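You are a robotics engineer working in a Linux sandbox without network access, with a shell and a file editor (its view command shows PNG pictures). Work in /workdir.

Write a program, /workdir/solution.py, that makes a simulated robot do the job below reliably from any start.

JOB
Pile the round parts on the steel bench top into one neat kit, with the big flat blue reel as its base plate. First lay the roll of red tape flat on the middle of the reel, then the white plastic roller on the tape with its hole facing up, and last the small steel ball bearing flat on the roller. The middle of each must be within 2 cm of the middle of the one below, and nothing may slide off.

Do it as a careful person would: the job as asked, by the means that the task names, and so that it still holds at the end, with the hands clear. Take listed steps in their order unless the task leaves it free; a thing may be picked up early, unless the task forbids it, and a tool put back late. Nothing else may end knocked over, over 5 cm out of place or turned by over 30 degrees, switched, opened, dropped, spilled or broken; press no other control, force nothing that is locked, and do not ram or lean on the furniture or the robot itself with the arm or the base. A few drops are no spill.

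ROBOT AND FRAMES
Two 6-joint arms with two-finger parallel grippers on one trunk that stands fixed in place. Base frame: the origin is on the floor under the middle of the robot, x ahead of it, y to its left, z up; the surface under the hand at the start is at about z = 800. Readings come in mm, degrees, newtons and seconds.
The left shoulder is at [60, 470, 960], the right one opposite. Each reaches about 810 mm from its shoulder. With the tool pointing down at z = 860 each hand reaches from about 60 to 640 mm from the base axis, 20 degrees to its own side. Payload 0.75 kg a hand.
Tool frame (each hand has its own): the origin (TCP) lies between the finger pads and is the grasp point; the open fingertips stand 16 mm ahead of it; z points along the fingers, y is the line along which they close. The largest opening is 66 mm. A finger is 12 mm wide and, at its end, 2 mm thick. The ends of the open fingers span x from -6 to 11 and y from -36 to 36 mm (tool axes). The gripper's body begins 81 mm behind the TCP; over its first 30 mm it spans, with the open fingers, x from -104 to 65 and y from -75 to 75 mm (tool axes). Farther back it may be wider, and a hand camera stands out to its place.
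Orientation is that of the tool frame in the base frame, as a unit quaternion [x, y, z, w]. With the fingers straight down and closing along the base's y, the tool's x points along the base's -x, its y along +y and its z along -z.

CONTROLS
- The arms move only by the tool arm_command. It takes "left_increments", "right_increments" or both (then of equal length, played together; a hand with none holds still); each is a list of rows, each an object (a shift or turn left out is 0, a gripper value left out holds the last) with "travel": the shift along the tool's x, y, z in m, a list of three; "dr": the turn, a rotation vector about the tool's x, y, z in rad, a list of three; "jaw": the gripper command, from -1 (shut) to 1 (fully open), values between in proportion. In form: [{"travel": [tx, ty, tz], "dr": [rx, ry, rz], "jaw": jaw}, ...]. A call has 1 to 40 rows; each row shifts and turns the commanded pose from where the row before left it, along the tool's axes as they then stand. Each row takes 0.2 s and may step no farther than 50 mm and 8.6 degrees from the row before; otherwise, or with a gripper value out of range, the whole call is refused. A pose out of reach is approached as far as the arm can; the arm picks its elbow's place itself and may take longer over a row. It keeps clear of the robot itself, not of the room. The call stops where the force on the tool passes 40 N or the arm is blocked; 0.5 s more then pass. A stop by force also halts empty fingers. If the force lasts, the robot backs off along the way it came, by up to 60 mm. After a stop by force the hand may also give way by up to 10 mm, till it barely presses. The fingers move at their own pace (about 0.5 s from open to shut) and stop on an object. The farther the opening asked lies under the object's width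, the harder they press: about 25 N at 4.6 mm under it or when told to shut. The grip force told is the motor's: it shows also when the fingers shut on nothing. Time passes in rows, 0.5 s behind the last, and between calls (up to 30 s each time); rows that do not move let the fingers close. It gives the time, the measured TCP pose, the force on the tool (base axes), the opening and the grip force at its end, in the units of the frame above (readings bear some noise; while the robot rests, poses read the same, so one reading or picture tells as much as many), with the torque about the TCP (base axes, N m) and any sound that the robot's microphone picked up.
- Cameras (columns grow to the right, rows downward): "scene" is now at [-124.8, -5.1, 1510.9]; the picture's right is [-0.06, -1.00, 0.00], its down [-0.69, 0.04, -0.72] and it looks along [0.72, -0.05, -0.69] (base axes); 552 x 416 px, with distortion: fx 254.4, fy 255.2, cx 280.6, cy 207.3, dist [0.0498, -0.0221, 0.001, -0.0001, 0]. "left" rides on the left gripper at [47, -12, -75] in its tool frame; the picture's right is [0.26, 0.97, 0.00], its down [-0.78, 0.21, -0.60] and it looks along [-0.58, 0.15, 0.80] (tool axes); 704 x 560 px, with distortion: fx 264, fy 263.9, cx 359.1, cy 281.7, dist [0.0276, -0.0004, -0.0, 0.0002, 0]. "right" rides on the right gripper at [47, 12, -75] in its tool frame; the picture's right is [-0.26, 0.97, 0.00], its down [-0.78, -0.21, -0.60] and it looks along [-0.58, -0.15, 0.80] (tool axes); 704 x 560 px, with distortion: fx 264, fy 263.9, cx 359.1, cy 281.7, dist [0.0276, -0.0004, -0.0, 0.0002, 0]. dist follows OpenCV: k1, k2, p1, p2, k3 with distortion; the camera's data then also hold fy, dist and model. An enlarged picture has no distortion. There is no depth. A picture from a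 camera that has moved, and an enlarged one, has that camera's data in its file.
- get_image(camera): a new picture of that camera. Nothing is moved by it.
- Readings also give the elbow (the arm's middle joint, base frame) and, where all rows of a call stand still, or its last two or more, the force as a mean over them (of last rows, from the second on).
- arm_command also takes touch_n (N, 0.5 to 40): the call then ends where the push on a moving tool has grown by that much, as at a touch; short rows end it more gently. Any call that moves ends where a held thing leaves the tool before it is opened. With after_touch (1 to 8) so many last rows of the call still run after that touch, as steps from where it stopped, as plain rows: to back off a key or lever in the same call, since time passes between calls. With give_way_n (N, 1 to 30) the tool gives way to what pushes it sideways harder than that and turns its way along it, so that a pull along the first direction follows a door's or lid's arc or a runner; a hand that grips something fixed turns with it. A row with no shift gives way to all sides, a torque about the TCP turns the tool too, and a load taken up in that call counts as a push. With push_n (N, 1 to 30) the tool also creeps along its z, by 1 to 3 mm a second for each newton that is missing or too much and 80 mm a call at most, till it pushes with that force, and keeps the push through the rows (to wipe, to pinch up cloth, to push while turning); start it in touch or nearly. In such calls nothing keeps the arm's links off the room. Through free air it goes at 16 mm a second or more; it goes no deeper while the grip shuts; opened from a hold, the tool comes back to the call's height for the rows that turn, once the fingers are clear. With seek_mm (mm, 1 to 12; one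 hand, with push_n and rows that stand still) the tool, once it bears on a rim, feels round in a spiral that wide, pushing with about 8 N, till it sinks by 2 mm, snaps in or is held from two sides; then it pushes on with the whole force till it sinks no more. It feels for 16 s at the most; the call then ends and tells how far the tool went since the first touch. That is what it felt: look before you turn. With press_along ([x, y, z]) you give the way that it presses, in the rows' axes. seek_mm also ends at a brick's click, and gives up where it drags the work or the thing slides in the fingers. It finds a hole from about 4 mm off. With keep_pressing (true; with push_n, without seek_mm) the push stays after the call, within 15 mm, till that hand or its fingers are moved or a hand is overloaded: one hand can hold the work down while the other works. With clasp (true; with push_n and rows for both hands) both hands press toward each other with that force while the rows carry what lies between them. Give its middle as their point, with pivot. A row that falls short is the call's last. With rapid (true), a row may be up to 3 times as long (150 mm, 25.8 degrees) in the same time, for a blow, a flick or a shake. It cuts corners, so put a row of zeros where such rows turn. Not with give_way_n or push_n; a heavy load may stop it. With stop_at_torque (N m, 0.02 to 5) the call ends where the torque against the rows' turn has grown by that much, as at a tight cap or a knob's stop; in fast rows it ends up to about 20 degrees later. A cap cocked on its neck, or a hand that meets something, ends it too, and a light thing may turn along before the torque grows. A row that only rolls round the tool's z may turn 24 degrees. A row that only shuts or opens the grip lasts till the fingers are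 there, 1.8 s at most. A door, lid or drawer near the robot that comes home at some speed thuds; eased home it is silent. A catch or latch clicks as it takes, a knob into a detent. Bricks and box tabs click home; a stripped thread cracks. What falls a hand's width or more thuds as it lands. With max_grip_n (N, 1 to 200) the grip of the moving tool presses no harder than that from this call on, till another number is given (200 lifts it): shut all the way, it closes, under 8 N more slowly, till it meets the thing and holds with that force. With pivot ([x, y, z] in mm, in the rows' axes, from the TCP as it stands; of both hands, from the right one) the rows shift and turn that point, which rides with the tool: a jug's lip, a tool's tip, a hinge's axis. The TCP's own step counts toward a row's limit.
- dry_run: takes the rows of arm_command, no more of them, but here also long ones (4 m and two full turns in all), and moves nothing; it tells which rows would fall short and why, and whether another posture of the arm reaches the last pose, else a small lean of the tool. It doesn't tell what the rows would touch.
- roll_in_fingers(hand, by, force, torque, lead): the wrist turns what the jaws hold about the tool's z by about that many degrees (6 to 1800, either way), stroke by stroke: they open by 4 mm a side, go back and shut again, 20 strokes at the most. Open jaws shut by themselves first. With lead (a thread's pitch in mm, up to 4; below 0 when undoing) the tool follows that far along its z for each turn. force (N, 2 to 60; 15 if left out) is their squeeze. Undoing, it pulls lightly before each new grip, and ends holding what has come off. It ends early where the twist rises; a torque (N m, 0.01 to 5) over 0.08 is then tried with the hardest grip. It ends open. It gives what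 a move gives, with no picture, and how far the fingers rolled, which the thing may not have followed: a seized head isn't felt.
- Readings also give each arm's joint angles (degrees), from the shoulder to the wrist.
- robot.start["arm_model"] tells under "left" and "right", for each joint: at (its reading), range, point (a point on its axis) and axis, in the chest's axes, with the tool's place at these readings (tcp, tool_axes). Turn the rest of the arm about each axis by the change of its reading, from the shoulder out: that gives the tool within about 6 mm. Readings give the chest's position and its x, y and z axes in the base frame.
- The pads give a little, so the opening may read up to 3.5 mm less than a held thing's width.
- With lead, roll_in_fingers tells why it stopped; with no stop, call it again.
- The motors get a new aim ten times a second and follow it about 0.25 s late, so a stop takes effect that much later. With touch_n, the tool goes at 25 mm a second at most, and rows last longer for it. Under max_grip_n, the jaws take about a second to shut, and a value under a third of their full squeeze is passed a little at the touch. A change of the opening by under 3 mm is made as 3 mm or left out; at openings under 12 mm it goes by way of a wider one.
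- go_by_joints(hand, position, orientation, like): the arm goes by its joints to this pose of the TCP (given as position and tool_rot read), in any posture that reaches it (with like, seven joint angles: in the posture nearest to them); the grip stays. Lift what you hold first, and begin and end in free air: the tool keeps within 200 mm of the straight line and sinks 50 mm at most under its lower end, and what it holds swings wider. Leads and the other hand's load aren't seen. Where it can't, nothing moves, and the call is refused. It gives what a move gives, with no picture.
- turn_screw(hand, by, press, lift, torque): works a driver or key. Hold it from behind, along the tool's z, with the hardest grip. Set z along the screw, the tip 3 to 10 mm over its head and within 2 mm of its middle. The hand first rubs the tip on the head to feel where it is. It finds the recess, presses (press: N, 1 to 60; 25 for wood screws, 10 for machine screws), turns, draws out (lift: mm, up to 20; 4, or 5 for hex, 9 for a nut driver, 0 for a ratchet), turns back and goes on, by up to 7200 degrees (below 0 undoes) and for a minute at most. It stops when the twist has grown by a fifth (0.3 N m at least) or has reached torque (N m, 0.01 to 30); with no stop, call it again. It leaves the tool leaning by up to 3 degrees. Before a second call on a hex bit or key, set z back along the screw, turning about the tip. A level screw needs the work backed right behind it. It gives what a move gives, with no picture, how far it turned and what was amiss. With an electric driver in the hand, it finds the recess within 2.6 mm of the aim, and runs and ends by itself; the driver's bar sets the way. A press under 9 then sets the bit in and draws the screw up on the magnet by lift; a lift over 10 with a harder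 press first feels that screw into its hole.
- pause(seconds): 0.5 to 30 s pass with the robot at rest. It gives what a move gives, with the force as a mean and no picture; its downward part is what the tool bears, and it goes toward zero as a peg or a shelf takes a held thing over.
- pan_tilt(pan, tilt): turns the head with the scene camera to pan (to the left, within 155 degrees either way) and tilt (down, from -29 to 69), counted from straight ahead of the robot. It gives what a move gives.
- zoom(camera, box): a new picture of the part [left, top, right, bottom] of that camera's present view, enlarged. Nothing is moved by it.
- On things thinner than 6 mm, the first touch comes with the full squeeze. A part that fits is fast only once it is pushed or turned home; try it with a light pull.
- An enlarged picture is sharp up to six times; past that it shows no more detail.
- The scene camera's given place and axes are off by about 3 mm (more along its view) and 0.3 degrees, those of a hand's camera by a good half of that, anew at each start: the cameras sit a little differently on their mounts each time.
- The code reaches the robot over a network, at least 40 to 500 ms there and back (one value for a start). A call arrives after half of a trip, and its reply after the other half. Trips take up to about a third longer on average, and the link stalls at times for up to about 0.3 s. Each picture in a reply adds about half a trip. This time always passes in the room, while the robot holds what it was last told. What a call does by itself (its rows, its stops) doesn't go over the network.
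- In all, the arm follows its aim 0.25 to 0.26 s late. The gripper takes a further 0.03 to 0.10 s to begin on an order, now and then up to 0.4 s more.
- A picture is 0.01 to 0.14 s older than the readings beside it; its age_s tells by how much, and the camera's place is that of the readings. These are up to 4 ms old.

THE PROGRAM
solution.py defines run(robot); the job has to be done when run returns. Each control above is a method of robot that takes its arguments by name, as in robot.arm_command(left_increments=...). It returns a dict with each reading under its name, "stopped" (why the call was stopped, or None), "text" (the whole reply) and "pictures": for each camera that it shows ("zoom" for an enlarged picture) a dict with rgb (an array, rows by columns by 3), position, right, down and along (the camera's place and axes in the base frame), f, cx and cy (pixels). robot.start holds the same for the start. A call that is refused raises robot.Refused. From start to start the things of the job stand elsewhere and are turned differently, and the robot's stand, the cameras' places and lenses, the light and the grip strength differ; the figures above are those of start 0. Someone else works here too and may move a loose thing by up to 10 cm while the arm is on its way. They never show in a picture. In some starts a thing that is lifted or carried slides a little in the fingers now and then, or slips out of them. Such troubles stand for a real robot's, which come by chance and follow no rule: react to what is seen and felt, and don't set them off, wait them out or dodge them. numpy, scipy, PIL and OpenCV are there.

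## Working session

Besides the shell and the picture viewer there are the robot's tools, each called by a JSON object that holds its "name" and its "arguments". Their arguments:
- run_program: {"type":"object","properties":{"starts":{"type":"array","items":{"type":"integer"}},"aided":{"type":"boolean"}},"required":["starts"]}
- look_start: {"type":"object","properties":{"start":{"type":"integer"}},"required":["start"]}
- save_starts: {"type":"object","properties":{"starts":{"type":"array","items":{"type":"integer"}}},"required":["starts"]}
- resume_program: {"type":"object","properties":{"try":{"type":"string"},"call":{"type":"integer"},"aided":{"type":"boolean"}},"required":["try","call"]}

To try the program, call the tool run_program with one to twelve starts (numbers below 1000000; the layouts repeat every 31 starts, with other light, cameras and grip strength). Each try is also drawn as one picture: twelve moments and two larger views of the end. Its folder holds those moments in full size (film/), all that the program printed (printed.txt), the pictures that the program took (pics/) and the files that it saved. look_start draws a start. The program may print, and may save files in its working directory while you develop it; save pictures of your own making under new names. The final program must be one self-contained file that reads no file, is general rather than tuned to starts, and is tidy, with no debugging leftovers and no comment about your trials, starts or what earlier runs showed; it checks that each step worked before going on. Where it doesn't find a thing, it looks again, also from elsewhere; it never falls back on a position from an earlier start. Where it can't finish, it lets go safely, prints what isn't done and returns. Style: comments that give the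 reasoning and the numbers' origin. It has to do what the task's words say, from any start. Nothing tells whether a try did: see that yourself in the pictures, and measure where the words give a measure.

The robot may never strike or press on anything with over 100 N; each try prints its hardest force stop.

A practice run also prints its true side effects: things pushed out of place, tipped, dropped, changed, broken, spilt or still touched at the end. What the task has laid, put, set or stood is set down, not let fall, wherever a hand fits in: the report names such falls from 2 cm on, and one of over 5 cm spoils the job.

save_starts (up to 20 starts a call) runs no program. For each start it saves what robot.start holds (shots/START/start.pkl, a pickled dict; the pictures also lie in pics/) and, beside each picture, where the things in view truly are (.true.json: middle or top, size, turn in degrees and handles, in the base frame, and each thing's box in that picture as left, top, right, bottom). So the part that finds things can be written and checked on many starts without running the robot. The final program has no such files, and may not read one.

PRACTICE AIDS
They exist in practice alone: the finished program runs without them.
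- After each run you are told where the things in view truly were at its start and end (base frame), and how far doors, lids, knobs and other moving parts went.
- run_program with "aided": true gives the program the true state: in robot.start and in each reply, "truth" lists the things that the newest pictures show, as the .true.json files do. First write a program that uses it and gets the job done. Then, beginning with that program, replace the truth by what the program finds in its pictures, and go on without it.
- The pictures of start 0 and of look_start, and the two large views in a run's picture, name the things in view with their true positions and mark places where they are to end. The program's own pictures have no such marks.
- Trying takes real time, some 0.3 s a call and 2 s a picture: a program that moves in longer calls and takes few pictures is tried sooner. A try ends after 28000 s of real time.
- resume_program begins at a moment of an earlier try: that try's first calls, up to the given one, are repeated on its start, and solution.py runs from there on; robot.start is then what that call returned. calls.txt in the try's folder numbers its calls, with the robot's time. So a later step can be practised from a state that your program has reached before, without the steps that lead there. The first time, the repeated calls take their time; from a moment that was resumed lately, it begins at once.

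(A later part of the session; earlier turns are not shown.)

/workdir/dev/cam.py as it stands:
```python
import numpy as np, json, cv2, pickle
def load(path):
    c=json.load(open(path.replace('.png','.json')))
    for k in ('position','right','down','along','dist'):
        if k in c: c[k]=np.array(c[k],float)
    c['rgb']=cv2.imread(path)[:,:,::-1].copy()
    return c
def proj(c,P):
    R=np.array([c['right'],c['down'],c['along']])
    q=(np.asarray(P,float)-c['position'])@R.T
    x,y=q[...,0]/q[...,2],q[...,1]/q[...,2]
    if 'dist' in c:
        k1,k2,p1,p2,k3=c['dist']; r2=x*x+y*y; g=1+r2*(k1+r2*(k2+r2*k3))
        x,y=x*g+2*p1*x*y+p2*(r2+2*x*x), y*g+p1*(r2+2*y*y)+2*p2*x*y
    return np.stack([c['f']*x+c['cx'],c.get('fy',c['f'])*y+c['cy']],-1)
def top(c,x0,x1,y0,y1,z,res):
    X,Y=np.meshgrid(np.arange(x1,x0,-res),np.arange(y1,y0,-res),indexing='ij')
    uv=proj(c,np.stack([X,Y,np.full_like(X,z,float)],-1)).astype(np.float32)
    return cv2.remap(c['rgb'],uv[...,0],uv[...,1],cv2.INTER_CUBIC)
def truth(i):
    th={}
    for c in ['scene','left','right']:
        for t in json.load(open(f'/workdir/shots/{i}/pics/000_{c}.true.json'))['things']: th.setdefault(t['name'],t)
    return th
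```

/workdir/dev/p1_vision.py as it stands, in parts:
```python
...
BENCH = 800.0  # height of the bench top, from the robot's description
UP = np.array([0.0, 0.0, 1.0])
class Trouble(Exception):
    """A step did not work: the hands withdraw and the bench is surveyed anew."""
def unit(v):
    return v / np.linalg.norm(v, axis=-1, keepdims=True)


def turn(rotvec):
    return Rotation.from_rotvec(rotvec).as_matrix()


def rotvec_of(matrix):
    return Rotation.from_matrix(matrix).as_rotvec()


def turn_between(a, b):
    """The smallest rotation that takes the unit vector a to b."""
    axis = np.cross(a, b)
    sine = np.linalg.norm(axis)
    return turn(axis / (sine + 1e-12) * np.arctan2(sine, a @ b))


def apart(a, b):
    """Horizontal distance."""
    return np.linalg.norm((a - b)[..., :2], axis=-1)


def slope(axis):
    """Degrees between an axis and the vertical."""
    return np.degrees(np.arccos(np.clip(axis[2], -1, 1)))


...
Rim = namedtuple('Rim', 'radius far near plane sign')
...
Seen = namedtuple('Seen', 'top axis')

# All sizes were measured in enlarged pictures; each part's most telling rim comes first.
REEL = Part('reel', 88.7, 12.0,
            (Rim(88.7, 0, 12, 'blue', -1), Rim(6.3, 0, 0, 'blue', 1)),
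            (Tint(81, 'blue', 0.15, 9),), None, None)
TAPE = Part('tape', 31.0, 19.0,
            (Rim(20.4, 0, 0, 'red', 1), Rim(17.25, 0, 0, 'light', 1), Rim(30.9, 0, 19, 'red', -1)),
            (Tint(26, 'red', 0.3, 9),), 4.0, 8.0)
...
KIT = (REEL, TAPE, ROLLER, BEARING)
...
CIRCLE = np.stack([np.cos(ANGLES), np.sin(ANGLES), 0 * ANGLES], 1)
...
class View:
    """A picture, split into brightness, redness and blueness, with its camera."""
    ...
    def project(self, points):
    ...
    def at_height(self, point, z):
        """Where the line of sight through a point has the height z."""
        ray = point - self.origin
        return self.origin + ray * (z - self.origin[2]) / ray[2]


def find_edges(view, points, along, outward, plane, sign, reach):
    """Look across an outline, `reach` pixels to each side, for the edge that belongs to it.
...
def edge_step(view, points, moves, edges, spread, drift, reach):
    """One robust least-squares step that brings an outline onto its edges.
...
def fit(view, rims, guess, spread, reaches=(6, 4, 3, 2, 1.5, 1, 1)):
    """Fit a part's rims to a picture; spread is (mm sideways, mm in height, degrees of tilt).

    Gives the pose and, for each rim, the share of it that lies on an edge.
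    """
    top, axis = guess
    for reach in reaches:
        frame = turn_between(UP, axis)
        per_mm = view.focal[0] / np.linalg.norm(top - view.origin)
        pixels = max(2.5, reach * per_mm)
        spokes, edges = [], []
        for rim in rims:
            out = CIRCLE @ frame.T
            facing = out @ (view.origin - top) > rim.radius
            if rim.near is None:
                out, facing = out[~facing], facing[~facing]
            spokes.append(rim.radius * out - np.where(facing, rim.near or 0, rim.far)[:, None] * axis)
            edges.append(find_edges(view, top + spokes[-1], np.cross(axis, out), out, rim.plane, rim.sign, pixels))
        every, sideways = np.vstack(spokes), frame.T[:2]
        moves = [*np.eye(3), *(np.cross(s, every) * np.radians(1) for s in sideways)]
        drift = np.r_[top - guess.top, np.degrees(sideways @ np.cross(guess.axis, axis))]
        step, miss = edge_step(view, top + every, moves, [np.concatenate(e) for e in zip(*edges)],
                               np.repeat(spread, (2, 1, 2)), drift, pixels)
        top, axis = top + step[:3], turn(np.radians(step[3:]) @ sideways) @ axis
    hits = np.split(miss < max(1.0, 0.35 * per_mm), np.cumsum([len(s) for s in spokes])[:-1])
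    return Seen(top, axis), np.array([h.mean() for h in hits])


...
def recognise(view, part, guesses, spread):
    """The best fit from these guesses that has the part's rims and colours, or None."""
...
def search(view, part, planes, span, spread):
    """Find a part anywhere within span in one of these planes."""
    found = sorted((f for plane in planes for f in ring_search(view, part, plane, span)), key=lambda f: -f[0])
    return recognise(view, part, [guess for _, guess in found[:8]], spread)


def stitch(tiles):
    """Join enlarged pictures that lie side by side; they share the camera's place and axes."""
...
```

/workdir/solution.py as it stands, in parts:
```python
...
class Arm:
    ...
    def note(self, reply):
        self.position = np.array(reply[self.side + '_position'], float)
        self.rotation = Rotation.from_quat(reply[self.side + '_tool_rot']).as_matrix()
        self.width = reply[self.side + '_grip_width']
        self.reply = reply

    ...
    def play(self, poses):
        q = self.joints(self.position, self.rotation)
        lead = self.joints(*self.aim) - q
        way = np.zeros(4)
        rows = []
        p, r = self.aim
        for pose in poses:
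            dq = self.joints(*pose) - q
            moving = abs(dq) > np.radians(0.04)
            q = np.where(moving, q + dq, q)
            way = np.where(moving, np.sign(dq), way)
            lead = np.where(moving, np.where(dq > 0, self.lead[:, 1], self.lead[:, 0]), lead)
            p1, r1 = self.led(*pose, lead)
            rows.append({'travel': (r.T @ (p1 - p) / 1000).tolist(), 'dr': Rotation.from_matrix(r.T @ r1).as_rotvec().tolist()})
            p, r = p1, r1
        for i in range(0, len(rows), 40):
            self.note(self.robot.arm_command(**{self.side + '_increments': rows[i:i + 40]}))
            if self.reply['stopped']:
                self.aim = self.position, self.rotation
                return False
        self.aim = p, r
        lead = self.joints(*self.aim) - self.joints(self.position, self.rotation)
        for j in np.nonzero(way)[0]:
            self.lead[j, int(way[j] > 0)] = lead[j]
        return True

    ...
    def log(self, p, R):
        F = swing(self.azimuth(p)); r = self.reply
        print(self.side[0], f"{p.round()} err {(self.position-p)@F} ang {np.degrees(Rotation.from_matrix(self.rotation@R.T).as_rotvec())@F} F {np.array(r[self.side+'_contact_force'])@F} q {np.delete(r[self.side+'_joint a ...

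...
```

View /tmp/m.png

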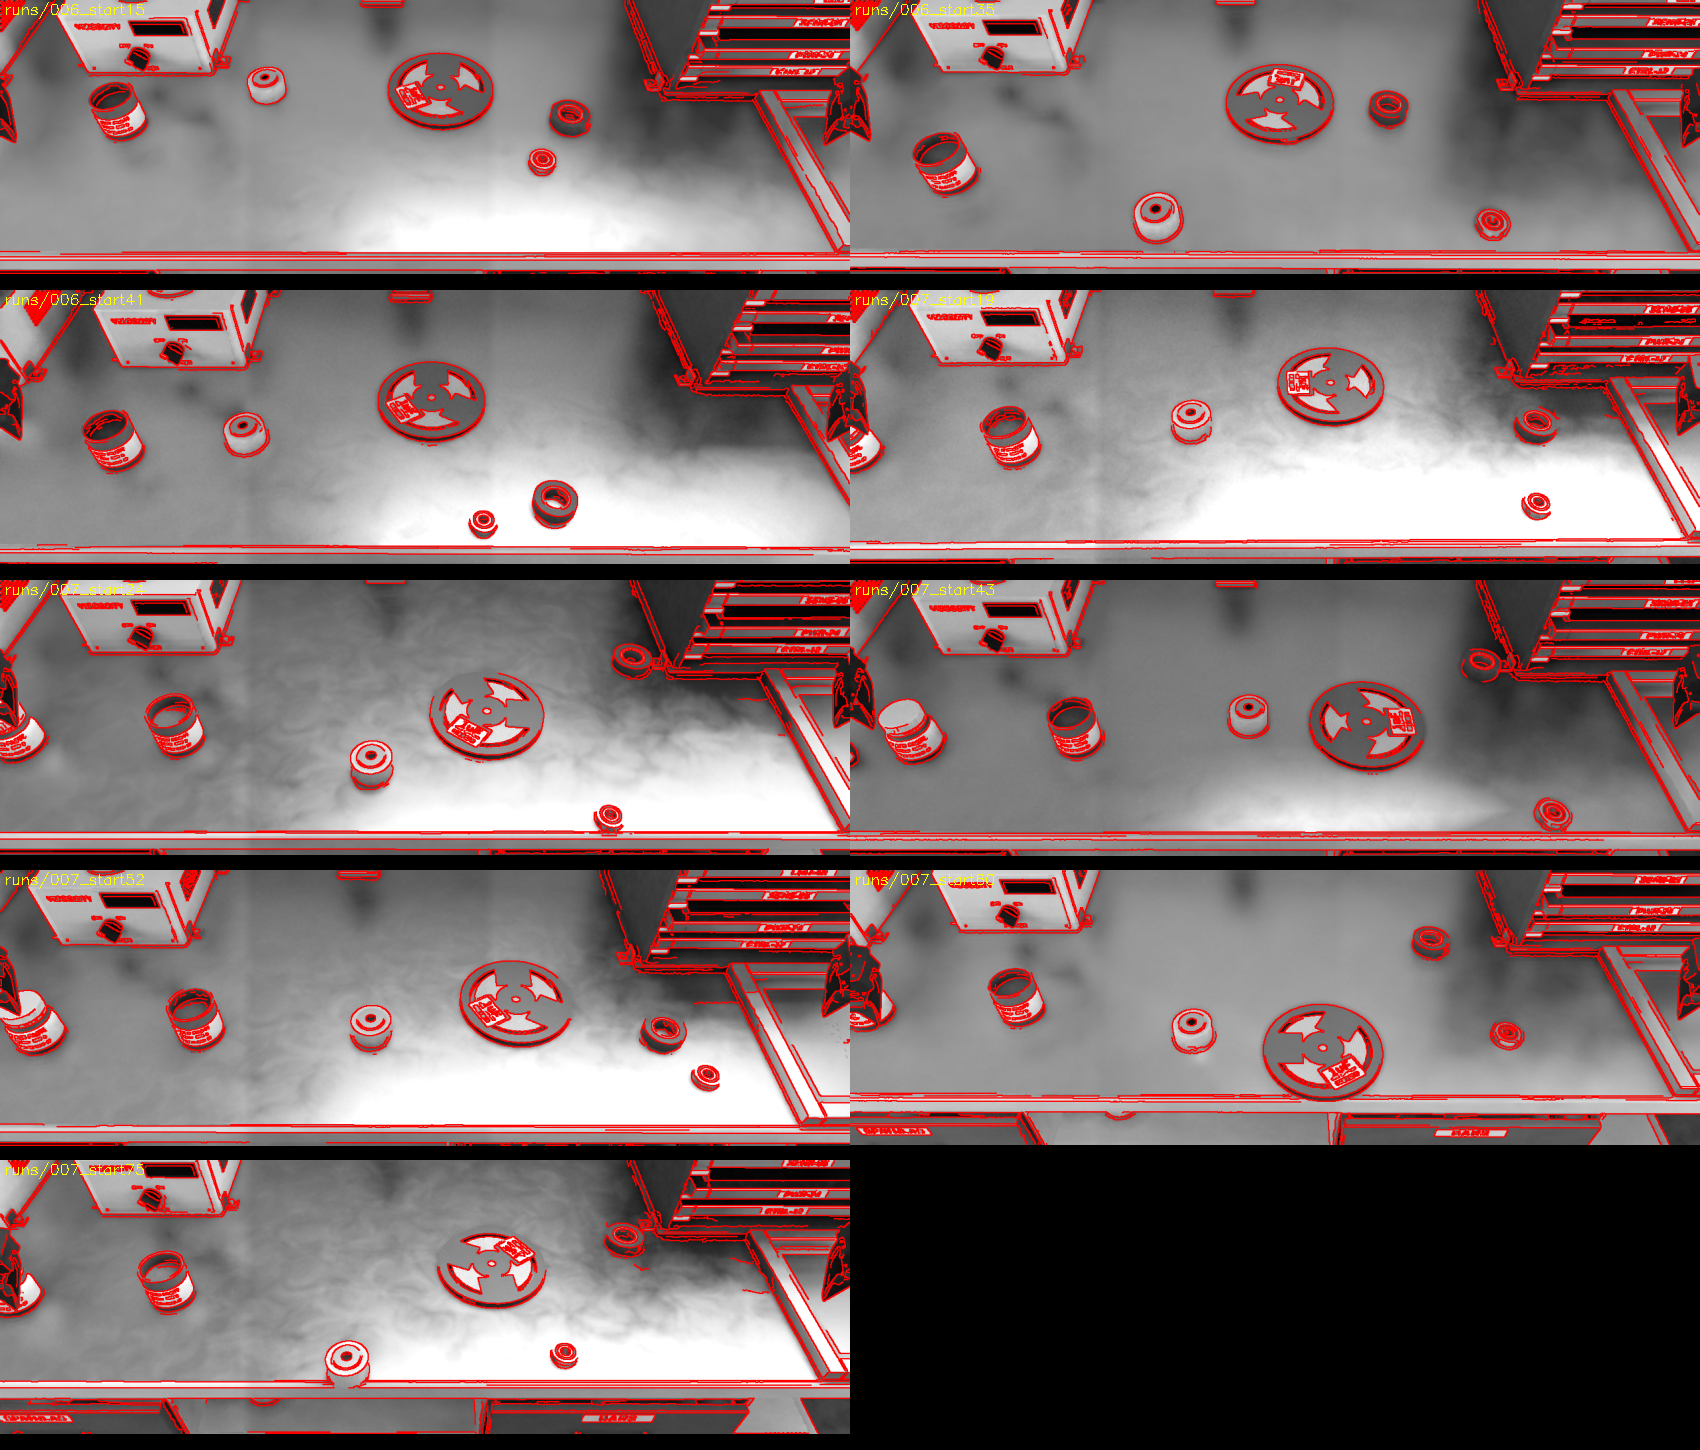

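```bash
cd /workdir; cat > dev/p2_arm.py <<'E'


# ---------------------------------------------------------------------------- the arms

UPPER_ARM, FOREARM, HAND = 306.0, 300.0, 200.0  # link lengths, from the arm model
POINTING_DOWN = np.diag([-1.0, 1.0, -1.0])
TRAVEL_HEIGHT = BENCH + 140  # an empty hand passes over the jars (66) and the full kit (76)

# Edges of the right hand's open fingertips in the tool frame, as its camera sees them (the left
# hand's are mirrored): y, from (x, z), to (x, z), and the way out of the finger (x, z).
FINGER_EDGES = ((-33, (-1.96, 14.5), (-8.11, -14.5), (-1, 0)), (33, (-2.3, 12.5), (-4.73, -14.5), (-1, 0)),
                (-33, (0.11, 16.3), (6.61, 16.3), (0, 1)), (33, (1.11, 16.9), (7.11, 16.7), (0, 1)),
                (-36, (8.5, 14.5), (17.31, -14.5), (1, 0)), (36, (9.21, 12.5), (18.46, -14.5), (1, 0)))


def swing(azimuth, pitch=0.0):
    return turn([0, 0, azimuth]) @ turn([0, -pitch, 0])


class Arm:
    """One arm. A pose is (position, rotation matrix) of the TCP.

    `read` is the pose that the motors tell; `pose` is corrected by what the hand's camera saw.
    """

    def __init__(self, robot, side):
        self.robot, self.side = robot, side
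        self.outward = 1 if side == 'left' else -1
        self.shoulder = np.array([60.0, 470.0 * self.outward, 960.0])
        self.note(robot.start)
        self.command = self.read
        self.bias = np.zeros(4)  # of each joint's friction band, see friction()
        self.lean = np.eye(3)  # of the true tool against the read one, in the tool frame
        self.rise = 0.0  # of the true TCP over the read one
        self.camera_shift = np.zeros(3)  # of the true camera from the given one, in the tool frame

    def note(self, reply):
        self.read = (np.array(reply[self.side + '_position'], float),
                     Rotation.from_quat(reply[self.side + '_tool_rot']).as_matrix())
        self.width = reply[self.side + '_grip_width']
        self.angles = reply[self.side + '_joint angles']

    @property
    def pose(self):
        return self.read[0] + self.rise * UP, self.read[1] @ self.lean

    # -- geometry

    def azimuth(self, point):
        return np.arctan2(point[1] - self.shoulder[1], point[0] - self.shoulder[0])

    def attitude(self, point, tilt, yaw=0.0):
        """Fingers tilted forward from straight down, and turned by yaw out of the arm's plane."""
        return swing(self.azimuth(point) + np.radians(yaw), np.radians(tilt)) @ POINTING_DOWN

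    def stretch(self, pose):
        """Distance from the shoulder to the wrist."""
        return np.linalg.norm(pose[0] - HAND * pose[1][:, 2] - self.shoulder)

    def joints(self, pose):
        """Waist, shoulder, elbow and wrist angle of the pose, taken in the arm's plane."""
        position, rotation = pose
        azimuth = self.azimuth(position)
        plane = swing(azimuth)
        out, _, up = (position - HAND * rotation[:, 2] - self.shoulder) @ plane
        cosine = (out ** 2 + up ** 2 - UPPER_ARM ** 2 - FOREARM ** 2) / (2 * UPPER_ARM * FOREARM)
        bend = np.arccos(np.clip(cosine, -1, 1))
        rise = np.arctan2(up, out) + np.arctan2(FOREARM * np.sin(bend), UPPER_ARM + FOREARM * np.cos(bend))
        ahead, _, high = rotation[:, 2] @ plane
        return np.array([azimuth, rise, -bend, np.arctan2(ahead, -high) - np.pi / 2 - rise + bend])

    def led(self, pose, lead):
        """The pose that these joint angles more would give."""
        def forward(q):
            slopes, links = np.cumsum(q[1:]), np.array([UPPER_ARM, FOREARM, HAND])
            return swing(q[0]) @ [links @ np.cos(slopes), 0, links @ np.sin(slopes)], swing(q[0], slopes[-1])

        q = self.joints(pose)
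        (p0, r0), (p1, r1) = forward(q), forward(q + lead)
        return pose[0] + p1 - p0, r1 @ r0.T @ pose[1]

    def path(self, goal, step):
        """Read poses from here to a true one: an arc round the shoulder, eased in and out."""
        lean = rotvec_of(self.lean)
        # A straight wrist cannot lean sideways without spinning the forearm, so it is not asked to.
        lean[0] *= np.clip(np.degrees(abs(self.joints(goal)[3])) / 8 - 1, 0, 1)
        (p0, r0), (p1, r1) = self.read, (goal[0] - self.rise * UP, goal[1] @ turn(-lean))
        a0, a1 = self.azimuth(p0), self.azimuth(p1)
        l0, l1 = (p0 - self.shoulder) @ swing(a0), (p1 - self.shoulder) @ swing(a1)
        spin = rotvec_of(r0.T @ swing(a0 - a1) @ r1)
        degrees = np.degrees(np.linalg.norm(spin) + abs(a1 - a0))
        count = int(max(np.linalg.norm(p1 - p0) / step, degrees / 4.5)) + 2
        return [(self.shoulder + swing(a0 + s * (a1 - a0)) @ (l0 + s * (l1 - l0)),
                 swing(s * (a1 - a0)) @ r0 @ turn(s * spin))
                for s in 0.5 - 0.5 * np.cos(np.linspace(0, np.pi, count + 1)[1:])]

    # -- moving

    def friction(self, pose):
        """Middle and half width of the band in which a joint's command may lie without moving it.

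        Measured by moving to and fro at four reaches. Left alone, the shoulder's band would let
        the hand sag by up to 27 mm. The widths are taken a tenth short, so as not to overshoot.
        """
        reach = apart(pose[0], self.shoulder) / 1000
        return (np.radians([0, 3.24 * reach - 1.23, 0, 0.18]) + self.bias,
                0.9 * np.radians([0.14, 0.3 + 1.59 * reach, 0.5, 0.24]))

    def send(self, commands):
        """Step the commanded pose through these poses."""
        rows = []
        for position, rotation in commands:
            p0, r0 = self.command
            spin = rotvec_of(r0.T @ rotation)
            # A row may hold 50 mm and 8.6 degrees.
            count = int(max(np.linalg.norm(position - p0) / 48, np.degrees(np.linalg.norm(spin)) / 8.3)) + 1
            rows += [{'travel': ((position - p0) @ r0 @ turn(spin * i / count) / count / 1000).tolist(),
                      'dr': (spin / count).tolist()} for i in range(count)]
            self.command = position, rotation
        for first in range(0, len(rows), 40):
            self.play(rows[first:first + 40])

    def play(self, rows):
        reply = self.robot.arm_command(**{self.side + '_increments': rows})
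        self.note(reply)
        if reply['stopped']:
            self.command = self.read  # as the robot does after a stop
            raise Trouble(f'the {self.side} arm stopped: {reply["stopped"]}')

    def follow(self, poses):
        """Move through read poses, each joint's command leading it by its friction."""
        first = q = self.joints(self.read)
        lead, way, commands = self.joints(self.command) - q, np.zeros(4), []
        least = np.radians([0.04, 0.06, 0.12, 0.12])  # about 0.5 mm at the TCP
        for pose in poses:
            centre, half = self.friction(pose)
            change = self.joints(pose) - q
            moving = abs(change) > least
            q, way = q + moving * change, np.where(moving, np.sign(change), way)
            lead = np.where(moving, centre + way * half, np.clip(lead, centre - half, centre + half))
            commands.append(self.led(pose, lead))
        self.send(commands)
        # A joint that has moved ends on the edge of its band, any other somewhere within it.
        last = self.joints(self.read)
        lag = self.joints(self.command) - last - centre
        self.bias += lag - np.where(abs(last - first) > 2 * least, way * half, np.clip(lag, -half, half))

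    def go(self, position, rotation, step=22.0):
        self.follow(self.path((position, rotation), step))

    def jaw(self, value):
        self.play([{'jaw': value}])

    @property
    def home(self):
        """Drawn in beside the bench's middle, out of the head camera's sight."""
        position = self.shoulder + [270, 40 * self.outward, 40]
        return position, self.attitude(position, 15)

    def inner(self, point):
        """Toward a point, but as near the shoulder as at home, where a swing meets nothing tall."""
        position = self.shoulder + swing(self.azimuth(point)) @ [300, 0, 0]
        return position, self.attitude(position, 15)

    def reach_out(self, position, rotation):
        self.go(*self.inner(position), step=30)
        self.go(np.r_[position[:2], max(position[2], TRAVEL_HEIGHT)], rotation, step=30)
        self.go(position, rotation, step=14)

    def withdraw(self):
        position, rotation = self.pose
        if position[2] < TRAVEL_HEIGHT - 20:
            self.go(position - 30 * heading(rotation) + 40 * UP, rotation, step=9)
            self.go(np.r_[self.pose[0][:2], max(self.pose[0][2], TRAVEL_HEIGHT)], rotation)
        if apart(position, self.shoulder) > 320:
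            self.go(*self.inner(position), step=30)
        self.go(*self.home, step=30)

    def go_home_by_joints(self):
        """This also sets the commanded pose, which the readings do not tell."""
        position, rotation = self.home
        self.note(self.robot.go_by_joints(hand=self.side, position=position.tolist(), like=list(self.angles),
                                          orientation=Rotation.from_matrix(rotation).as_quat().tolist()))
        self.command = position, rotation

    # -- seeing

    def view(self):
        """A picture of the hand's camera, placed by the corrected pose."""
        view = View(self.robot.get_image(camera=self.side)['pictures'][self.side])
        position, rotation = self.pose
        view.origin = position + rotation @ ((view.origin - self.read[0]) @ self.read[1] + self.camera_shift)
        view.axes = view.axes @ self.read[1] @ rotation.T
        if self.width > 65:
            self.align_camera(view)
        return view

    def align_camera(self, view):
        """The camera sits about 2 mm off its given place; the open fingers' outline tells how."""
        position, rotation = self.pose
        points, along, outward = [], [], []
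        for y, start, end, out in FINGER_EDGES:
            line = np.insert(np.linspace(start, end, 12), 1, -self.outward * y, 1) @ rotation.T
            points.append(position + line)
            along.append(np.tile(unit(line[-1] - line[0]), (12, 1)))
            outward.append(np.tile(rotation @ np.insert(out, 1, 0), (12, 1)))
        points, along, outward = np.vstack(points), np.vstack(along), np.vstack(outward)
        shift = np.zeros(3)
        for reach in (9, 6, 4, 3, 2, 2):
            shifted = points - rotation @ shift
            edges = find_edges(view, shifted, along, outward, 'light', 1, reach)
            step, miss = edge_step(view, shifted, -rotation.T, edges, (2, 2, 2), self.camera_shift + shift, reach)
            shift += step
        if np.mean(miss < 1) > 0.7:
            self.camera_shift += shift
            view.origin += rotation @ shift

    def locate(self, view, part, top, span):
        """Find a part that lies flat near `top`, and give its place as this arm has to aim at it.

        Its top face is level and of known height, which tells the hand's true lean and height.
        """
        guess, spread = Seen(top, UP), (15, 10, 4)
        seen = (search(view, part, [Seen(top + dz * UP, UP) for dz in (0, -10, 10)], span, spread) if span
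                else recognise(view, part, [guess], spread))
        if seen is None or slope(seen.axis) > 12 or abs(seen.top[2] - top[2]) > 22:
            return None
        position, rotation = self.pose
        fix = turn_between(seen.axis, UP)
        found = position + fix @ (seen.top - position)
        self.lean = self.read[1].T @ fix @ rotation
        self.rise += top[2] - found[2]
        view.origin = position + fix @ (view.origin - position) + (top[2] - found[2]) * UP
        view.axes = view.axes @ fix.T
        return np.r_[found[:2], top[2]]


def heading(rotation):
    """The level direction, square to the jaws' line, in which a hand points."""
    return unit(np.cross(rotation[:, 1], UP))
E
cat > dev/p3_job.py <<'E'


# ---------------------------------------------------------------------------- the bench

MAP_CORNER, MAP_CELL, MAP_SHAPE = np.array([272.0, -560.0]), 4.0, (132, 281)  # all that the arms can reach


def photograph(robot):
    """The head camera's view of the bench, enlarged about three times."""
    wide = View(robot.get_image(camera='scene')['pictures']['scene'])
    corners = wide.project(np.array([[x, y, z] for x, z in ((270, BENCH), (800, BENCH + 60)) for y in (-560, 560)]))
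    (left, top), (right, bottom) = np.maximum(corners.min(0), 0), np.minimum(corners.max(0), wide.size)
    broad = (bottom - top) * wide.size[0] / wide.size[1]
    lefts = np.linspace(left, right - broad, int(np.ceil((right - left) / (broad - 6))))
    return stitch([robot.zoom(camera='scene', box=[round(e) for e in (x, top, x + broad, bottom)])['pictures']['zoom']
                   for x in lefts])


def kit_height(part):
    """Height of a part's top face in the finished kit."""
    return BENCH + sum(p.height for p in KIT[:KIT.index(part) + 1])


class Bench:
    """Where the parts lie, what each lies on, and how far each place is from anything else."""

    def __init__(self, view):
        self.tops, self.supports = {}, {}
        self.add(view, (260, 560))
        self.room = self.map_room(view)

    def add(self, view, span, middle=(530, 0)):
        """Enter the parts that this view shows and that are not known yet."""
        planes = [Seen(np.array([*middle, BENCH + z]), UP) for z in (20, 65)]
        visible = {part: search(view, part, planes, span, (20, 20, 6)) for part in KIT if part not in self.tops}
        for part, seen in visible.items():
            if seen is None:
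                self.find_covered(view, part, [s for p, s in visible.items() if s and KIT.index(p) > KIT.index(part)])
                continue
            # The size in the picture gives the height only to a centimetre, so it merely picks the support.
            self.tops[part], self.supports[part] = view.at_height(seen.top, BENCH + part.height), None
            for support in KIT[:KIT.index(part)]:
                if support in self.tops:
                    top = view.at_height(seen.top, self.tops[support][2] + part.height)
                    if apart(top, self.tops[support]) < support.radius and abs(top[2] - seen.top[2]) < 25:
                        self.tops[part], self.supports[part] = top, support

    def find_covered(self, view, part, above):
        """In the kit only a part's side shows; its foot is looked for under the parts above it."""
        if part is REEL or REEL not in self.tops:
            return
        foot = [Rim(part.radius, None, part.height, 'red', -1 if part is TAPE else 1)]
        for upper in above:
            for height in {kit_height(p) for p in KIT[KIT.index(part) + 1:]}:
                guess = Seen(np.r_[view.at_height(upper.top, height)[:2], kit_height(part)], UP)
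                seen, (share,) = fit(view, foot, guess, (10, 0.01, 0.01), (10, 8, 6, 4, 3, 2))
                if share > 0.6 and abs(height - upper.top[2]) < 20 and apart(seen.top, self.tops[REEL]) < REEL.radius:
                    self.tops[part], self.supports[part] = seen.top, KIT[KIT.index(part) - 1]
                    return

    def map_room(self, view):
        """Distance to the nearest sharp edge that is not a part's; such a thing may be of any height."""
        light = np.log(cv2.GaussianBlur(view.planes['light'], (0, 0), 0.7) + 40)
        gx, gy = (np.int16(125 * cv2.Sobel(light, cv2.CV_32F, *order)) for order in ((1, 0), (0, 1)))
        # Outlines rise by over 4.5 % a pixel somewhere; reflections in the steel are softer.
        edges = cv2.Canny(gx, gy, 22, 45, L2gradient=True)
        for part, top in self.tops.items():
            outline = [top + (part.radius + 8) * CIRCLE - depth * UP for depth in (0, part.height + 8)]
            cv2.fillConvexPoly(edges, cv2.convexHull(np.int32(view.project(np.vstack(outline)))), 0)
        cells = MAP_CORNER + MAP_CELL * np.moveaxis(np.indices(MAP_SHAPE), 0, -1)
        pixels = view.project(np.dstack([cells, np.full(MAP_SHAPE, BENCH)])).astype(np.float32)
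        taken = cv2.remap(cv2.dilate(edges, np.ones((5, 5))), pixels, None, cv2.INTER_NEAREST) > 0
        # The bench's front edge runs along the whole map and is in nobody's way.
        rows = np.nonzero(taken[:MAP_SHAPE[0] // 4].mean(1) > 0.3)[0]
        self.front = MAP_CORNER[0] + MAP_CELL * (rows.max() + 3 if len(rows) else 0)
        taken[cells[..., 0] < self.front] = False
        return MAP_CELL * cv2.distanceTransform(np.uint8(~taken), cv2.DIST_L2, 5)

    def room_at(self, points):
        index = np.clip(np.round((points[..., :2] - MAP_CORNER) / MAP_CELL).astype(int), 0, np.array(MAP_SHAPE) - 1)
        return self.room[index[..., 0], index[..., 1]]

    def in_place(self, part):
        """12 mm leaves room for the survey's error within the 20 that the job allows."""
        below = KIT[KIT.index(part) - 1]
        return (part in self.tops and below in self.tops and self.supports[part] is below
                and apart(self.tops[part], self.tops[below]) < 12)


# ---------------------------------------------------------------------------- planning

PAD_X = 3.3  # the middle of the pads in the tool frame
FINGERTIP = np.array([8.3, 0.0, 16.4])  # their lowest corner when the hand is tilted
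# The open hand as balls (x, y, z, radius in the tool frame): fingers, body, camera, mount, wrist.
HAND_BALLS = np.array([[x, side * y, z, radius] for side in (-1, 1) for x, y, z, radius in (
    (3, 36, 11, 5), (4, 42, -10, 11), (4, 52, -45, 22), (0, 55, -96, 25), (0, 0, -96, 35),
    (50, 12, -80, 16), (-82, 0, -95, 28), (0, 0, -170, 45))], float)
# Beyond 46 degrees the camera would touch the bench; under 15 it sees too little of the grasp.
TILTS = (15, 22, 28, 34, 38, 42, 46)
YAWS = (0, -12, 12, -25, 25, -40, 40, -60, 60)

Move = namedtuple('Move', 'cost arm part tilt pick_yaw place_yaw support spot')


def grasp_pose(arm, part, top, tilt, yaw):
    rotation = arm.attitude(top, tilt, yaw)
    position = top - rotation @ [PAD_X, 0, part.pinch]
    position[2] = top[2] - part.height + part.tip_gap - (rotation @ FINGERTIP)[2]
    return position, rotation


def pose_cost(bench, arm, part, top, tilt, yaw):
    """How awkward it is to take or leave a part there; about 10 is still safe."""
    pose = position, rotation = grasp_pose(arm, part, top, tilt, yaw)
    # From 545 mm on the elbow straightens, and past 575 its friction alone stops the arm.
    cost = (max(arm.stretch(pose) - 545, 0) / 8) ** 2 + (yaw / 30) ** 2 + ((tilt - 22) / 16) ** 2
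    cost += max(12 - np.degrees(abs(arm.joints(pose)[3])), 0) / 4  # a straight wrist
    balls = position + HAND_BALLS[:, :3] @ rotation.T
    balls, radii = np.vstack([balls, balls - 20 * heading(rotation) + 5 * UP]), np.tile(HAND_BALLS[:, 3], 2)
    cost += (max(22 - np.min(bench.room_at(balls) - radii), 0) / 10) ** 2
    for other, there in bench.tops.items():
        beneath = there[2] < top[2] - part.height + 1 and apart(there, top) < other.radius
        if other is not part and not beneath:
            gap = np.hypot(np.maximum(apart(balls, there) - other.radius, 0), np.maximum(balls[:, 2] - there[2], 0))
            cost += (max(12 - np.min(gap - radii), 0) / 4) ** 2
    return cost


def options(bench, arm, part, top):
    """The best (cost, yaw) for each tilt."""
    return [min((pose_cost(bench, arm, part, top, tilt, yaw), yaw) for yaw in YAWS) for tilt in TILTS]


def free_spots(bench, part):
    """Bare places that both arms reach well, where one may leave a part for the other."""
    for x in range(400, 561, 40):
        for y in range(-160, 161, 40):
            spot = np.array([x, y, BENCH])
            if (x > bench.front + 45 and bench.room_at(spot) > part.radius + 25
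                    and all(apart(spot, top) > part.radius + p.radius + 25 for p, top in bench.tops.items())):
                yield spot


def plan(bench, arms, part, support):
    """The next move that brings a part onto its support, or, with none, out of the way."""
    def best(arm, picks, places, onto, spot):
        return min((Move(a + b, arm, part, tilt, pick_yaw, place_yaw, onto, spot)
                    for tilt, (a, pick_yaw), (b, place_yaw) in zip(TILTS, picks, places)), key=lambda m: m.cost)

    def at(spot):
        return {arm: options(bench, arm, part, spot + part.height * UP) for arm in arms}

    picks, moves = at(bench.tops[part] - part.height * UP), []
    if support:
        goal = bench.tops[support]
        places = at(goal)
        moves = [best(arm, picks[arm], places[arm], support, goal) for arm in arms]
    relay_cost = 7  # a second grasp and carry
    if not moves or min(m.cost for m in moves) > relay_cost:
        for spot in free_spots(bench, part):
            there = at(spot)
            rest = min(best(arm, there[arm], places[arm], support, goal).cost for arm in arms) if support else 0
            for arm in arms:
                move = best(arm, picks[arm], there[arm], None, spot)
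                moves.append(move._replace(cost=move.cost + relay_cost + rest))
    move = min(moves, key=lambda m: m.cost, default=None)
    if move is None or move.cost > 80:
        raise Trouble(f'there is no safe way to move the {part.name}')
    return move


# ---------------------------------------------------------------------------- taking and leaving

def holds(arm, part):
    """The pads give, so the opening reads up to 3.5 mm under the diameter."""
    return -7 < arm.width - 2 * part.radius < 2.5


def pick(bench, move):
    """Grasp a part across its diameter; gives its pose in the tool frame.

    The fingers come down behind the part, where it is narrower, and then slide forward along it.
    Joints that keep their direction follow well, so every stage goes on down and forward.
    """
    arm, part = move.arm, move.part

    def goal(back, up):
        position, rotation = grasp_pose(arm, part, top, move.tilt, move.pick_yaw)
        return position - back * heading(rotation) + up * UP, rotation

    def look(span):
        found = arm.locate(arm.view(), part, top, span)
        if found is None or apart(found, top) > max(span, 10):
            raise Trouble(f'the {part.name} is no longer where it was')
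        return found

    top = bench.tops[part]
    arm.reach_out(*goal(35, part.height + 30))
    top = look(35)
    # back, up, and how far off the hand may be: forward, sideways, in height
    for back, up, slack in ((24, part.height + 6, (6, 3, 5)), (15, 5, (4, 1, 3)), (0, 0, (2.5, 2.5, 1.8))):
        for _ in range(5):
            arm.go(*goal(back, up), step=7)
            top = look(0)
            position, rotation = goal(back, up)
            ahead = heading(rotation)
            error = np.array([ahead, np.cross(UP, ahead), UP]) @ (arm.pose[0] - position)
            if np.all(abs(error) < slack):
                break
        else:
            if np.any(abs(error) > 2 * np.array(slack)):
                raise Trouble(f'the hand does not settle at the {part.name}')
    arm.jaw(-1)
    if not holds(arm, part):
        raise Trouble(f'the fingers missed the {part.name}')
    position, rotation = arm.pose
    return Seen((top - position) @ rotation, UP @ rotation)


def in_hand(arm, view, part, held):
    """How the part sits in the fingers now; it may have slid."""
    if not holds(arm, part):
        raise Trouble(f'the {part.name} slipped out of the fingers')
    position, rotation = arm.pose
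    guess, spread = Seen(position + rotation @ held.top, rotation @ held.axis), (6, 6, 8)
    seen = recognise(view, part, [guess], spread) or search(view, part, [guess], 20, spread)
    return Seen((seen.top - position) @ rotation, seen.axis @ rotation) if seen else held


def leaving_pose(arm, part, held, spot, tilt, yaw):
    """The pose in which the held part stands on the spot, as level as the arm can make it."""
    rotation = arm.attitude(spot, tilt, yaw)
    fix = rotvec_of(turn_between(rotation @ held.axis, UP))
    for share in np.linspace(1, 0, 6):
        level = turn(share * fix) @ rotation
        pose = spot - level @ (held.top - part.height * held.axis), level
        if 8 < slope(-level[:, 2]) < 48 and arm.stretch(pose) < 570:
            break
    return pose


def carry(bench, arm, part, held, goal):
    """Take the held part to a pose, passing 15 mm over the other parts, so that it never is high."""
    poses = arm.path(goal, 16)
    balls = np.vstack([HAND_BALLS, np.r_[held.top - part.height * held.axis, 0]])
    widths = np.r_[HAND_BALLS[:, 3], part.radius]
    lifts = np.zeros(len(poses))
    for i, (position, rotation) in enumerate(poses):
        points = position + arm.rise * UP + balls[:, :3] @ (rotation @ arm.lean).T
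        floor = np.full(len(balls), BENCH)
        for other, top in bench.tops.items():
            if other is not part:
                floor = np.maximum(floor, top[2] * (apart(points, top) < other.radius + widths + 20))
        lifts[i] = np.max(floor + 15 + balls[:, 3] - points[:, 2])
    points = np.array([position for position, _ in poses])
    # Ramps of 35 degrees lead up to each rise and down from it.
    points[:, 2] = np.max(points[:, 2] + np.maximum(lifts, 0) - 0.7 * apart(points[:, None], points), 1)
    position, rotation = arm.pose
    arm.go(np.r_[position[:2], max(position[2], points[0, 2] + arm.rise)], rotation, step=8)
    arm.follow([(point, rotation) for point, (_, rotation) in zip(points, poses)])


def set_down(arm, part, pose):
    """Lower the part till it stands, and let go.

    Friction hides a light touch in the force reading, but the arm is soft (0.8 N/mm): once the
    hand has stayed 4 mm behind its command, the part bears on its support with some 3 N.
    """
    position, rotation = pose
    arm.go(position + 5 * UP, rotation, step=6)
    behind = 0
    for _ in range(9):
        before = arm.read[0][2]
        arm.send([(arm.command[0] - depth * UP, arm.command[1]) for depth in (2, 4)])
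        behind = max(behind + 4 - (before - arm.read[0][2]), 0)
        if behind > 4:
            break
    else:
        raise Trouble(f'the {part.name} met nothing to stand on')
    arm.send([(arm.command[0] + (behind + 2) * UP, arm.command[1])])
    arm.jaw(1)


def place(bench, move, held):
    arm, part, support, spot = move.arm, move.part, move.support, move.spot

    def above(aside, up):
        return leaving_pose(arm, part, held, spot + aside + up * UP, move.tilt, move.place_yaw)

    if support:
        # The held part would hide its support, so that is first looked at from the side.
        sideways = np.cross(UP, heading(above(0, 0)[1]))
        aside = 65 * sideways * np.sign(sideways @ (arm.pose[0] - spot))
        carry(bench, arm, part, held, above(aside, 22))
        view = arm.view()
        held = in_hand(arm, view, part, held)
        spot = arm.locate(view, support, spot, 35)
        if spot is None:
            raise Trouble(f'the {support.name} is no longer where it was')
        arm.go(*above(0, 18), step=10)
    else:
        carry(bench, arm, part, held, above(0, 22))
    held = in_hand(arm, arm.view(), part, held)
    set_down(arm, part, above(0, 0))


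def transfer(bench, move):
    arm, part = move.arm, move.part
    held = pick(bench, move)
    origin = arm.pose
    try:
        place(bench, move, held)
    except Trouble:
        if holds(arm, part):
            carry(bench, arm, part, held, (origin[0] + 22 * UP, origin[1]))
            set_down(arm, part, origin)
        raise


# ---------------------------------------------------------------------------- the job

def next_step(bench):
    """The part to move next and what it is to lie on (None: out of the way); None when all is done."""
    for below, part in zip(KIT, KIT[1:]):
        if not bench.in_place(part):
            # Whatever has come to lie on the part, or where it is to go, is taken off first, top down.
            for later in reversed(KIT[KIT.index(part) + 1:]):
                if bench.supports.get(later) not in (None, REEL) or (
                        bench.supports.get(later) is REEL and apart(bench.tops[later], bench.tops[below]) < 70 and below is REEL):
                    return later, None
            return part, below
    return None


def run(robot):
    arms = [Arm(robot, side) for side in ('left', 'right')]
    for arm in arms:
        arm.go_home_by_joints()
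    robot.pan_tilt(pan=0, tilt=47)
    for _ in range(14):
        bench = Bench(photograph(robot))
        step = next_step(bench)
        if step is None:
            print('The kit is complete.')
            return
        move = None
        try:
            for part in step:
                if part and part not in bench.tops:
                    raise Trouble(f'the {part.name} is not to be seen')
            move = plan(bench, arms, *step)
            transfer(bench, move)
        except Trouble as trouble:
            print(f'Once more: {trouble}.')
        if move:
            move.arm.jaw(1)
            move.arm.withdraw()
    print('Not done: ' + ', '.join(part.name for part in KIT[1:] if not bench.in_place(part)))
E
python3 - <<'E'
import re
s=open('/workdir/dev/p1_vision.py').read()
s=s.replace("""            if rim.near is None:
                out, facing = out[~facing], facing[~facing]
            spokes.append(rim.radius * out - np.where(facing, rim.near or 0, rim.far)[:, None] * axis)
""","""            usable = np.where(facing, rim.near is not None, rim.far is not None)
            out, depth = out[usable], np.where(facing, rim.near or 0, rim.far or 0)[usable]
            spokes.append(rim.radius * out - depth[:, None] * axis)
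""")
open('/workdir/dev/p1_vision.py','w').write(s)
E
cat > dev/p4_log.py <<'E'


# ---- development logging
import sys, time
np.set_printoptions(precision=1, suppress=True, linewidth=220)
_LOG = open('log.txt', 'w')
_N = [0]
_T = [0]
def L(*a):
    print(f'[{_N[0]} t{_T[0]:.0f}]', *a, file=_LOG, flush=True)

class _Robot:
    def __init__(self, robot):
        self._r = robot; self.start = robot.start; self.Refused = robot.Refused
    def __getattr__(self, name):
        f = getattr(self._r, name)
        def call(**kw):
            _N[0] += 1
            r = f(**kw)
            _T[0] = r.get('t', _T[0]); self.last = r
            if r.get('truth'): self.truth = r['truth']
            head = r['text'][:max(r['text'].find('t: '), 0)].strip()
            if r.get('stopped') or (name in ('arm_command', 'go_by_joints') and len(head) > 40) or 'sound' in r['text'].lower():
                L('   !!', name, r.get('stopped'), head[:300].replace('\n', ' | '), [l for l in r['text'].split('\n') if 'sound' in l.lower()])
            return r
        return call

def _wrap(owner, name, after):
    f = getattr(owner, name)
    def g(*a, **k):
        try:
            r = f(*a, **k)
        except Trouble as e:
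            L('  XX', name, e); raise
        after(r, *a, **k); return r
    setattr(owner, name, g)

def _follow(r, arm, poses):
    p, R = poses[-1]; F = swing(arm.azimuth(p)); rep = arm.robot.last
    L(f"   {arm.side[0]} go {p.round()} err {(arm.read[0]-p)@F} ang {np.degrees(rotvec_of(arm.read[1]@R.T))@F} F {(np.array(rep[arm.side+'_contact_force'])@F).round()} q {np.round(arm.angles)[3:6]} bias {np.degrees(arm.bias)} w {arm.width}")
_wrap(Arm, 'follow', _follow)
_wrap(Arm, 'locate', lambda r, arm, view, part, top, span: L(f"  locate {part.name} {None if r is None else r} d {None if r is None else (r-top)[:2]} tcp-top {None if r is None else (arm.pose[0]-r)@swing(arm.azimuth(r))} lean {np.degrees(rotvec_of(arm.lean))} rise {arm.rise:.1f} cam {arm.camera_shift}"))
_wrap(Arm, 'jaw', lambda r, arm, v: L('  jaw', v, arm.width, arm.read[0]))
_me = sys.modules.get(__name__)
class _G:
    def __getattr__(self, k): return globals()[k]
    def __setattr__(self, k, v): globals()[k] = v
_g = _G()
_wrap(_g, 'in_hand', lambda r, arm, view, part, held: L('  in_hand', r.top, (100*r.axis).round(), 'd', r.top-held.top, f'{np.degrees(np.arccos(min(1,r.axis@held.axis))):.1f}deg', 'SAME' if r is held else ''))
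_wrap(_g, 'plan', lambda m, *a: L('PLAN', m.arm.side, m.part.name, f'cost {m.cost:.1f} tilt', m.tilt, 'yaws', m.pick_yaw, m.place_yaw, m.support and m.support.name, m.spot))
_wrap(_g, 'set_down', lambda r, arm, part, pose: L('  set_down: off goal', arm.pose[0]-pose[0]))
_wrap(Bench, '__init__', lambda r, b, *a: L('BENCH', *[f"{p.name} {t} on {b.supports[p] and b.supports[p].name};" for p, t in b.tops.items()], 'front', b.front))
_run = run
def run(robot):
    _run(_Robot(robot))
E
cat > dev/build.sh <<'E'
#!/bin/bash
cd /workdir
if [ "$1" = final ]; then cat dev/p1_vision.py dev/p2_arm.py dev/p3_job.py > solution.py
else cat dev/p1_vision.py dev/p2_arm.py dev/p3_job.py dev/p4_log.py > solution.py; fi
cat dev/p1_vision.py dev/p2_arm.py dev/p3_job.py > dev/sol.py
python3 -m py_compile solution.py && rm -rf __pycache__ && wc -l solution.py
E
chmod +x dev/build.sh; dev/build.sh
cat > /tmp/t.py <<'E'
import sys,glob,time,pickle; sys.path.insert(0,'dev')
from sol import *
from cam import load
np.set_printoptions(precision=0,suppress=True)
class R: start=pickle.load(open('shots/0/start.pkl','rb'))
arms=[Arm(R,s) for s in ('left','right')]
for d in sorted(glob.glob('runs/006_*'))+sorted(glob.glob('runs/007_*')):
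    v=stitch([load(f) for f in sorted(glob.glob(d+'/pics/*_zoom.png'))[:3]])
    t=time.time(); b=Bench(v); print(d,[(p.name,x) for p,x in b.tops.items()],b.front,round(time.time()-t,1))
    for below,part in zip(KIT,KIT[1:]):
        t=time.time(); m=plan(b,arms,part,below)
        print('   ',m.arm.side,part.name,round(m.cost,1),m.tilt,m.pick_yaw,m.place_yaw,m.support and m.support.name,m.spot,round(time.time()-t,1))
        b.tops[part]=b.tops[below]+part.height*UP
E
python3 /tmp/t.py
```

```text
921 solution.py
runs/006_start15 [('reel', array([616., -25., 812.])), ('tape', array([ 546., -233.,  819.])), ('roller', array([618., 271., 833.])), ('bearing', array([ 456., -177.,  812.]))] 312.0 1.4
    right tape 12.4 46 0 0 reel [616. -25. 812.] 0.4
    left roller 19.6 22 0 0 None [400. 120. 800.] 0.4
    right bearing 11.7 46 0 0 roller [616. -25. 864.] 0.5
runs/006_start35 [('reel', array([589.,  -5., 812.])), ('tape', array([ 571., -185.,  819.])), ('roller', array([350., 167., 833.])), ('bearing', array([ 344., -302.,  812.]))] 316.0 1.3
    right tape 8.5 46 -40 0 reel [589.  -5. 812.] 0.4
    right roller 8.9 46 0 0 tape [589.  -5. 831.] 0.4
    right bearing 7.1 46 0 0 roller [589.  -5. 864.] 0.5
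runs/006_start41 [('reel', array([569.,  -8., 812.])), ('tape', array([ 361., -182.,  819.])), ('roller', array([487., 281., 833.])), ('bearing', array([330., -79., 812.]))] 308.0 1.3
    right tape 3.6 42 0 0 reel [569.  -8. 812.] 0.0
    left roller 5.7 46 0 0 tape [569.  -8. 831.] 0.0
    right bearing 4.5 46 0 0 roller [569.  -8. 864.] 0.0
runs/007_start19 [('reel', array([604., -92., 812.])), ('tape', array([ 510., -411.,  819.])), ('roller', array([514., 134., 833.])), ('bearing', array([ 360., -370.,  812.]))] 320.0 1.3
    right tape 3.5 34 -40 0 reel [604. -92. 812.] 0.0
    left roller 9.0 22 0 0 None [400.   0. 800.] 0.3
    right bearing 2.0 38 0 0 roller [604. -92. 864.] 0.0
runs/007_start24 [('reel', array([518., -96., 812.])), ('tape', array([ 640., -356.,  819.])), ('roller', array([410.,  81., 833.])), ('bearing', array([ 322., -252.,  812.]))] 316.0 1.3
    right tape 7.3 28 -40 0 reel [518. -96. 812.] 0.1
    right roller 1.1 34 0 0 tape [518. -96. 831.] 0.0
    right bearing 0.0 22 0 0 roller [518. -96. 864.] 0.0
runs/007_start43 [('reel', array([ 496., -141.,  812.])), ('tape', array([ 629., -352.,  819.])), ('roller', array([507.,  45., 833.])), ('bearing', array([ 327., -382.,  812.]))] 316.0 1.3
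    right tape 4.6 28 -40 0 reel [ 496. -141.  812.] 0.0
    right roller 4.1 42 0 -25 tape [ 496. -141.  831.] 0.0
    right bearing 0.4 15 0 0 roller [ 496. -141.  864.] 0.0
runs/007_start52 [('reel', array([ 522., -143.,  812.])), ('tape', array([ 455., -362.,  819.])), ('roller', array([463.,  84., 833.])), ('bearing', array([ 375., -403.,  812.]))] 312.0 1.3
    right tape 0.0 22 0 0 reel [ 522. -143.  812.] 0.0
    right roller 4.1 42 0 -12 tape [ 522. -143.  831.] 0.0
    right bearing 0.2 22 -12 0 roller [ 522. -143.  864.] 0.0
runs/007_start60 [('reel', array([422., -69., 812.])), ('tape', array([ 662., -272.,  819.])), ('roller', array([454., 127., 833.])), ('bearing', array([ 452., -353.,  812.]))] 360.0 1.3
    right tape 0.3 28 0 0 reel [422. -69. 812.] 0.0
    left roller 1.1 34 0 0 tape [422. -69. 831.] 0.0
    right bearing 0.0 22 0 0 roller [422. -69. 864.] 0.0
runs/007_start75 [('reel', array([ 577., -109.,  812.])), ('tape', array([ 639., -344.,  819.])), ('roller', array([370., 111., 833.])), ('bearing', array([ 394., -202.,  812.]))] 364.0 1.2
    right tape 13.5 28 -25 0 reel [ 577. -109.  812.] 0.3
    right roller 1.2 34 0 0 tape [ 577. -109.  831.] 0.0
    right bearing 0.5 28 12 0 roller [ 577. -109.  864.] 0.0
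```

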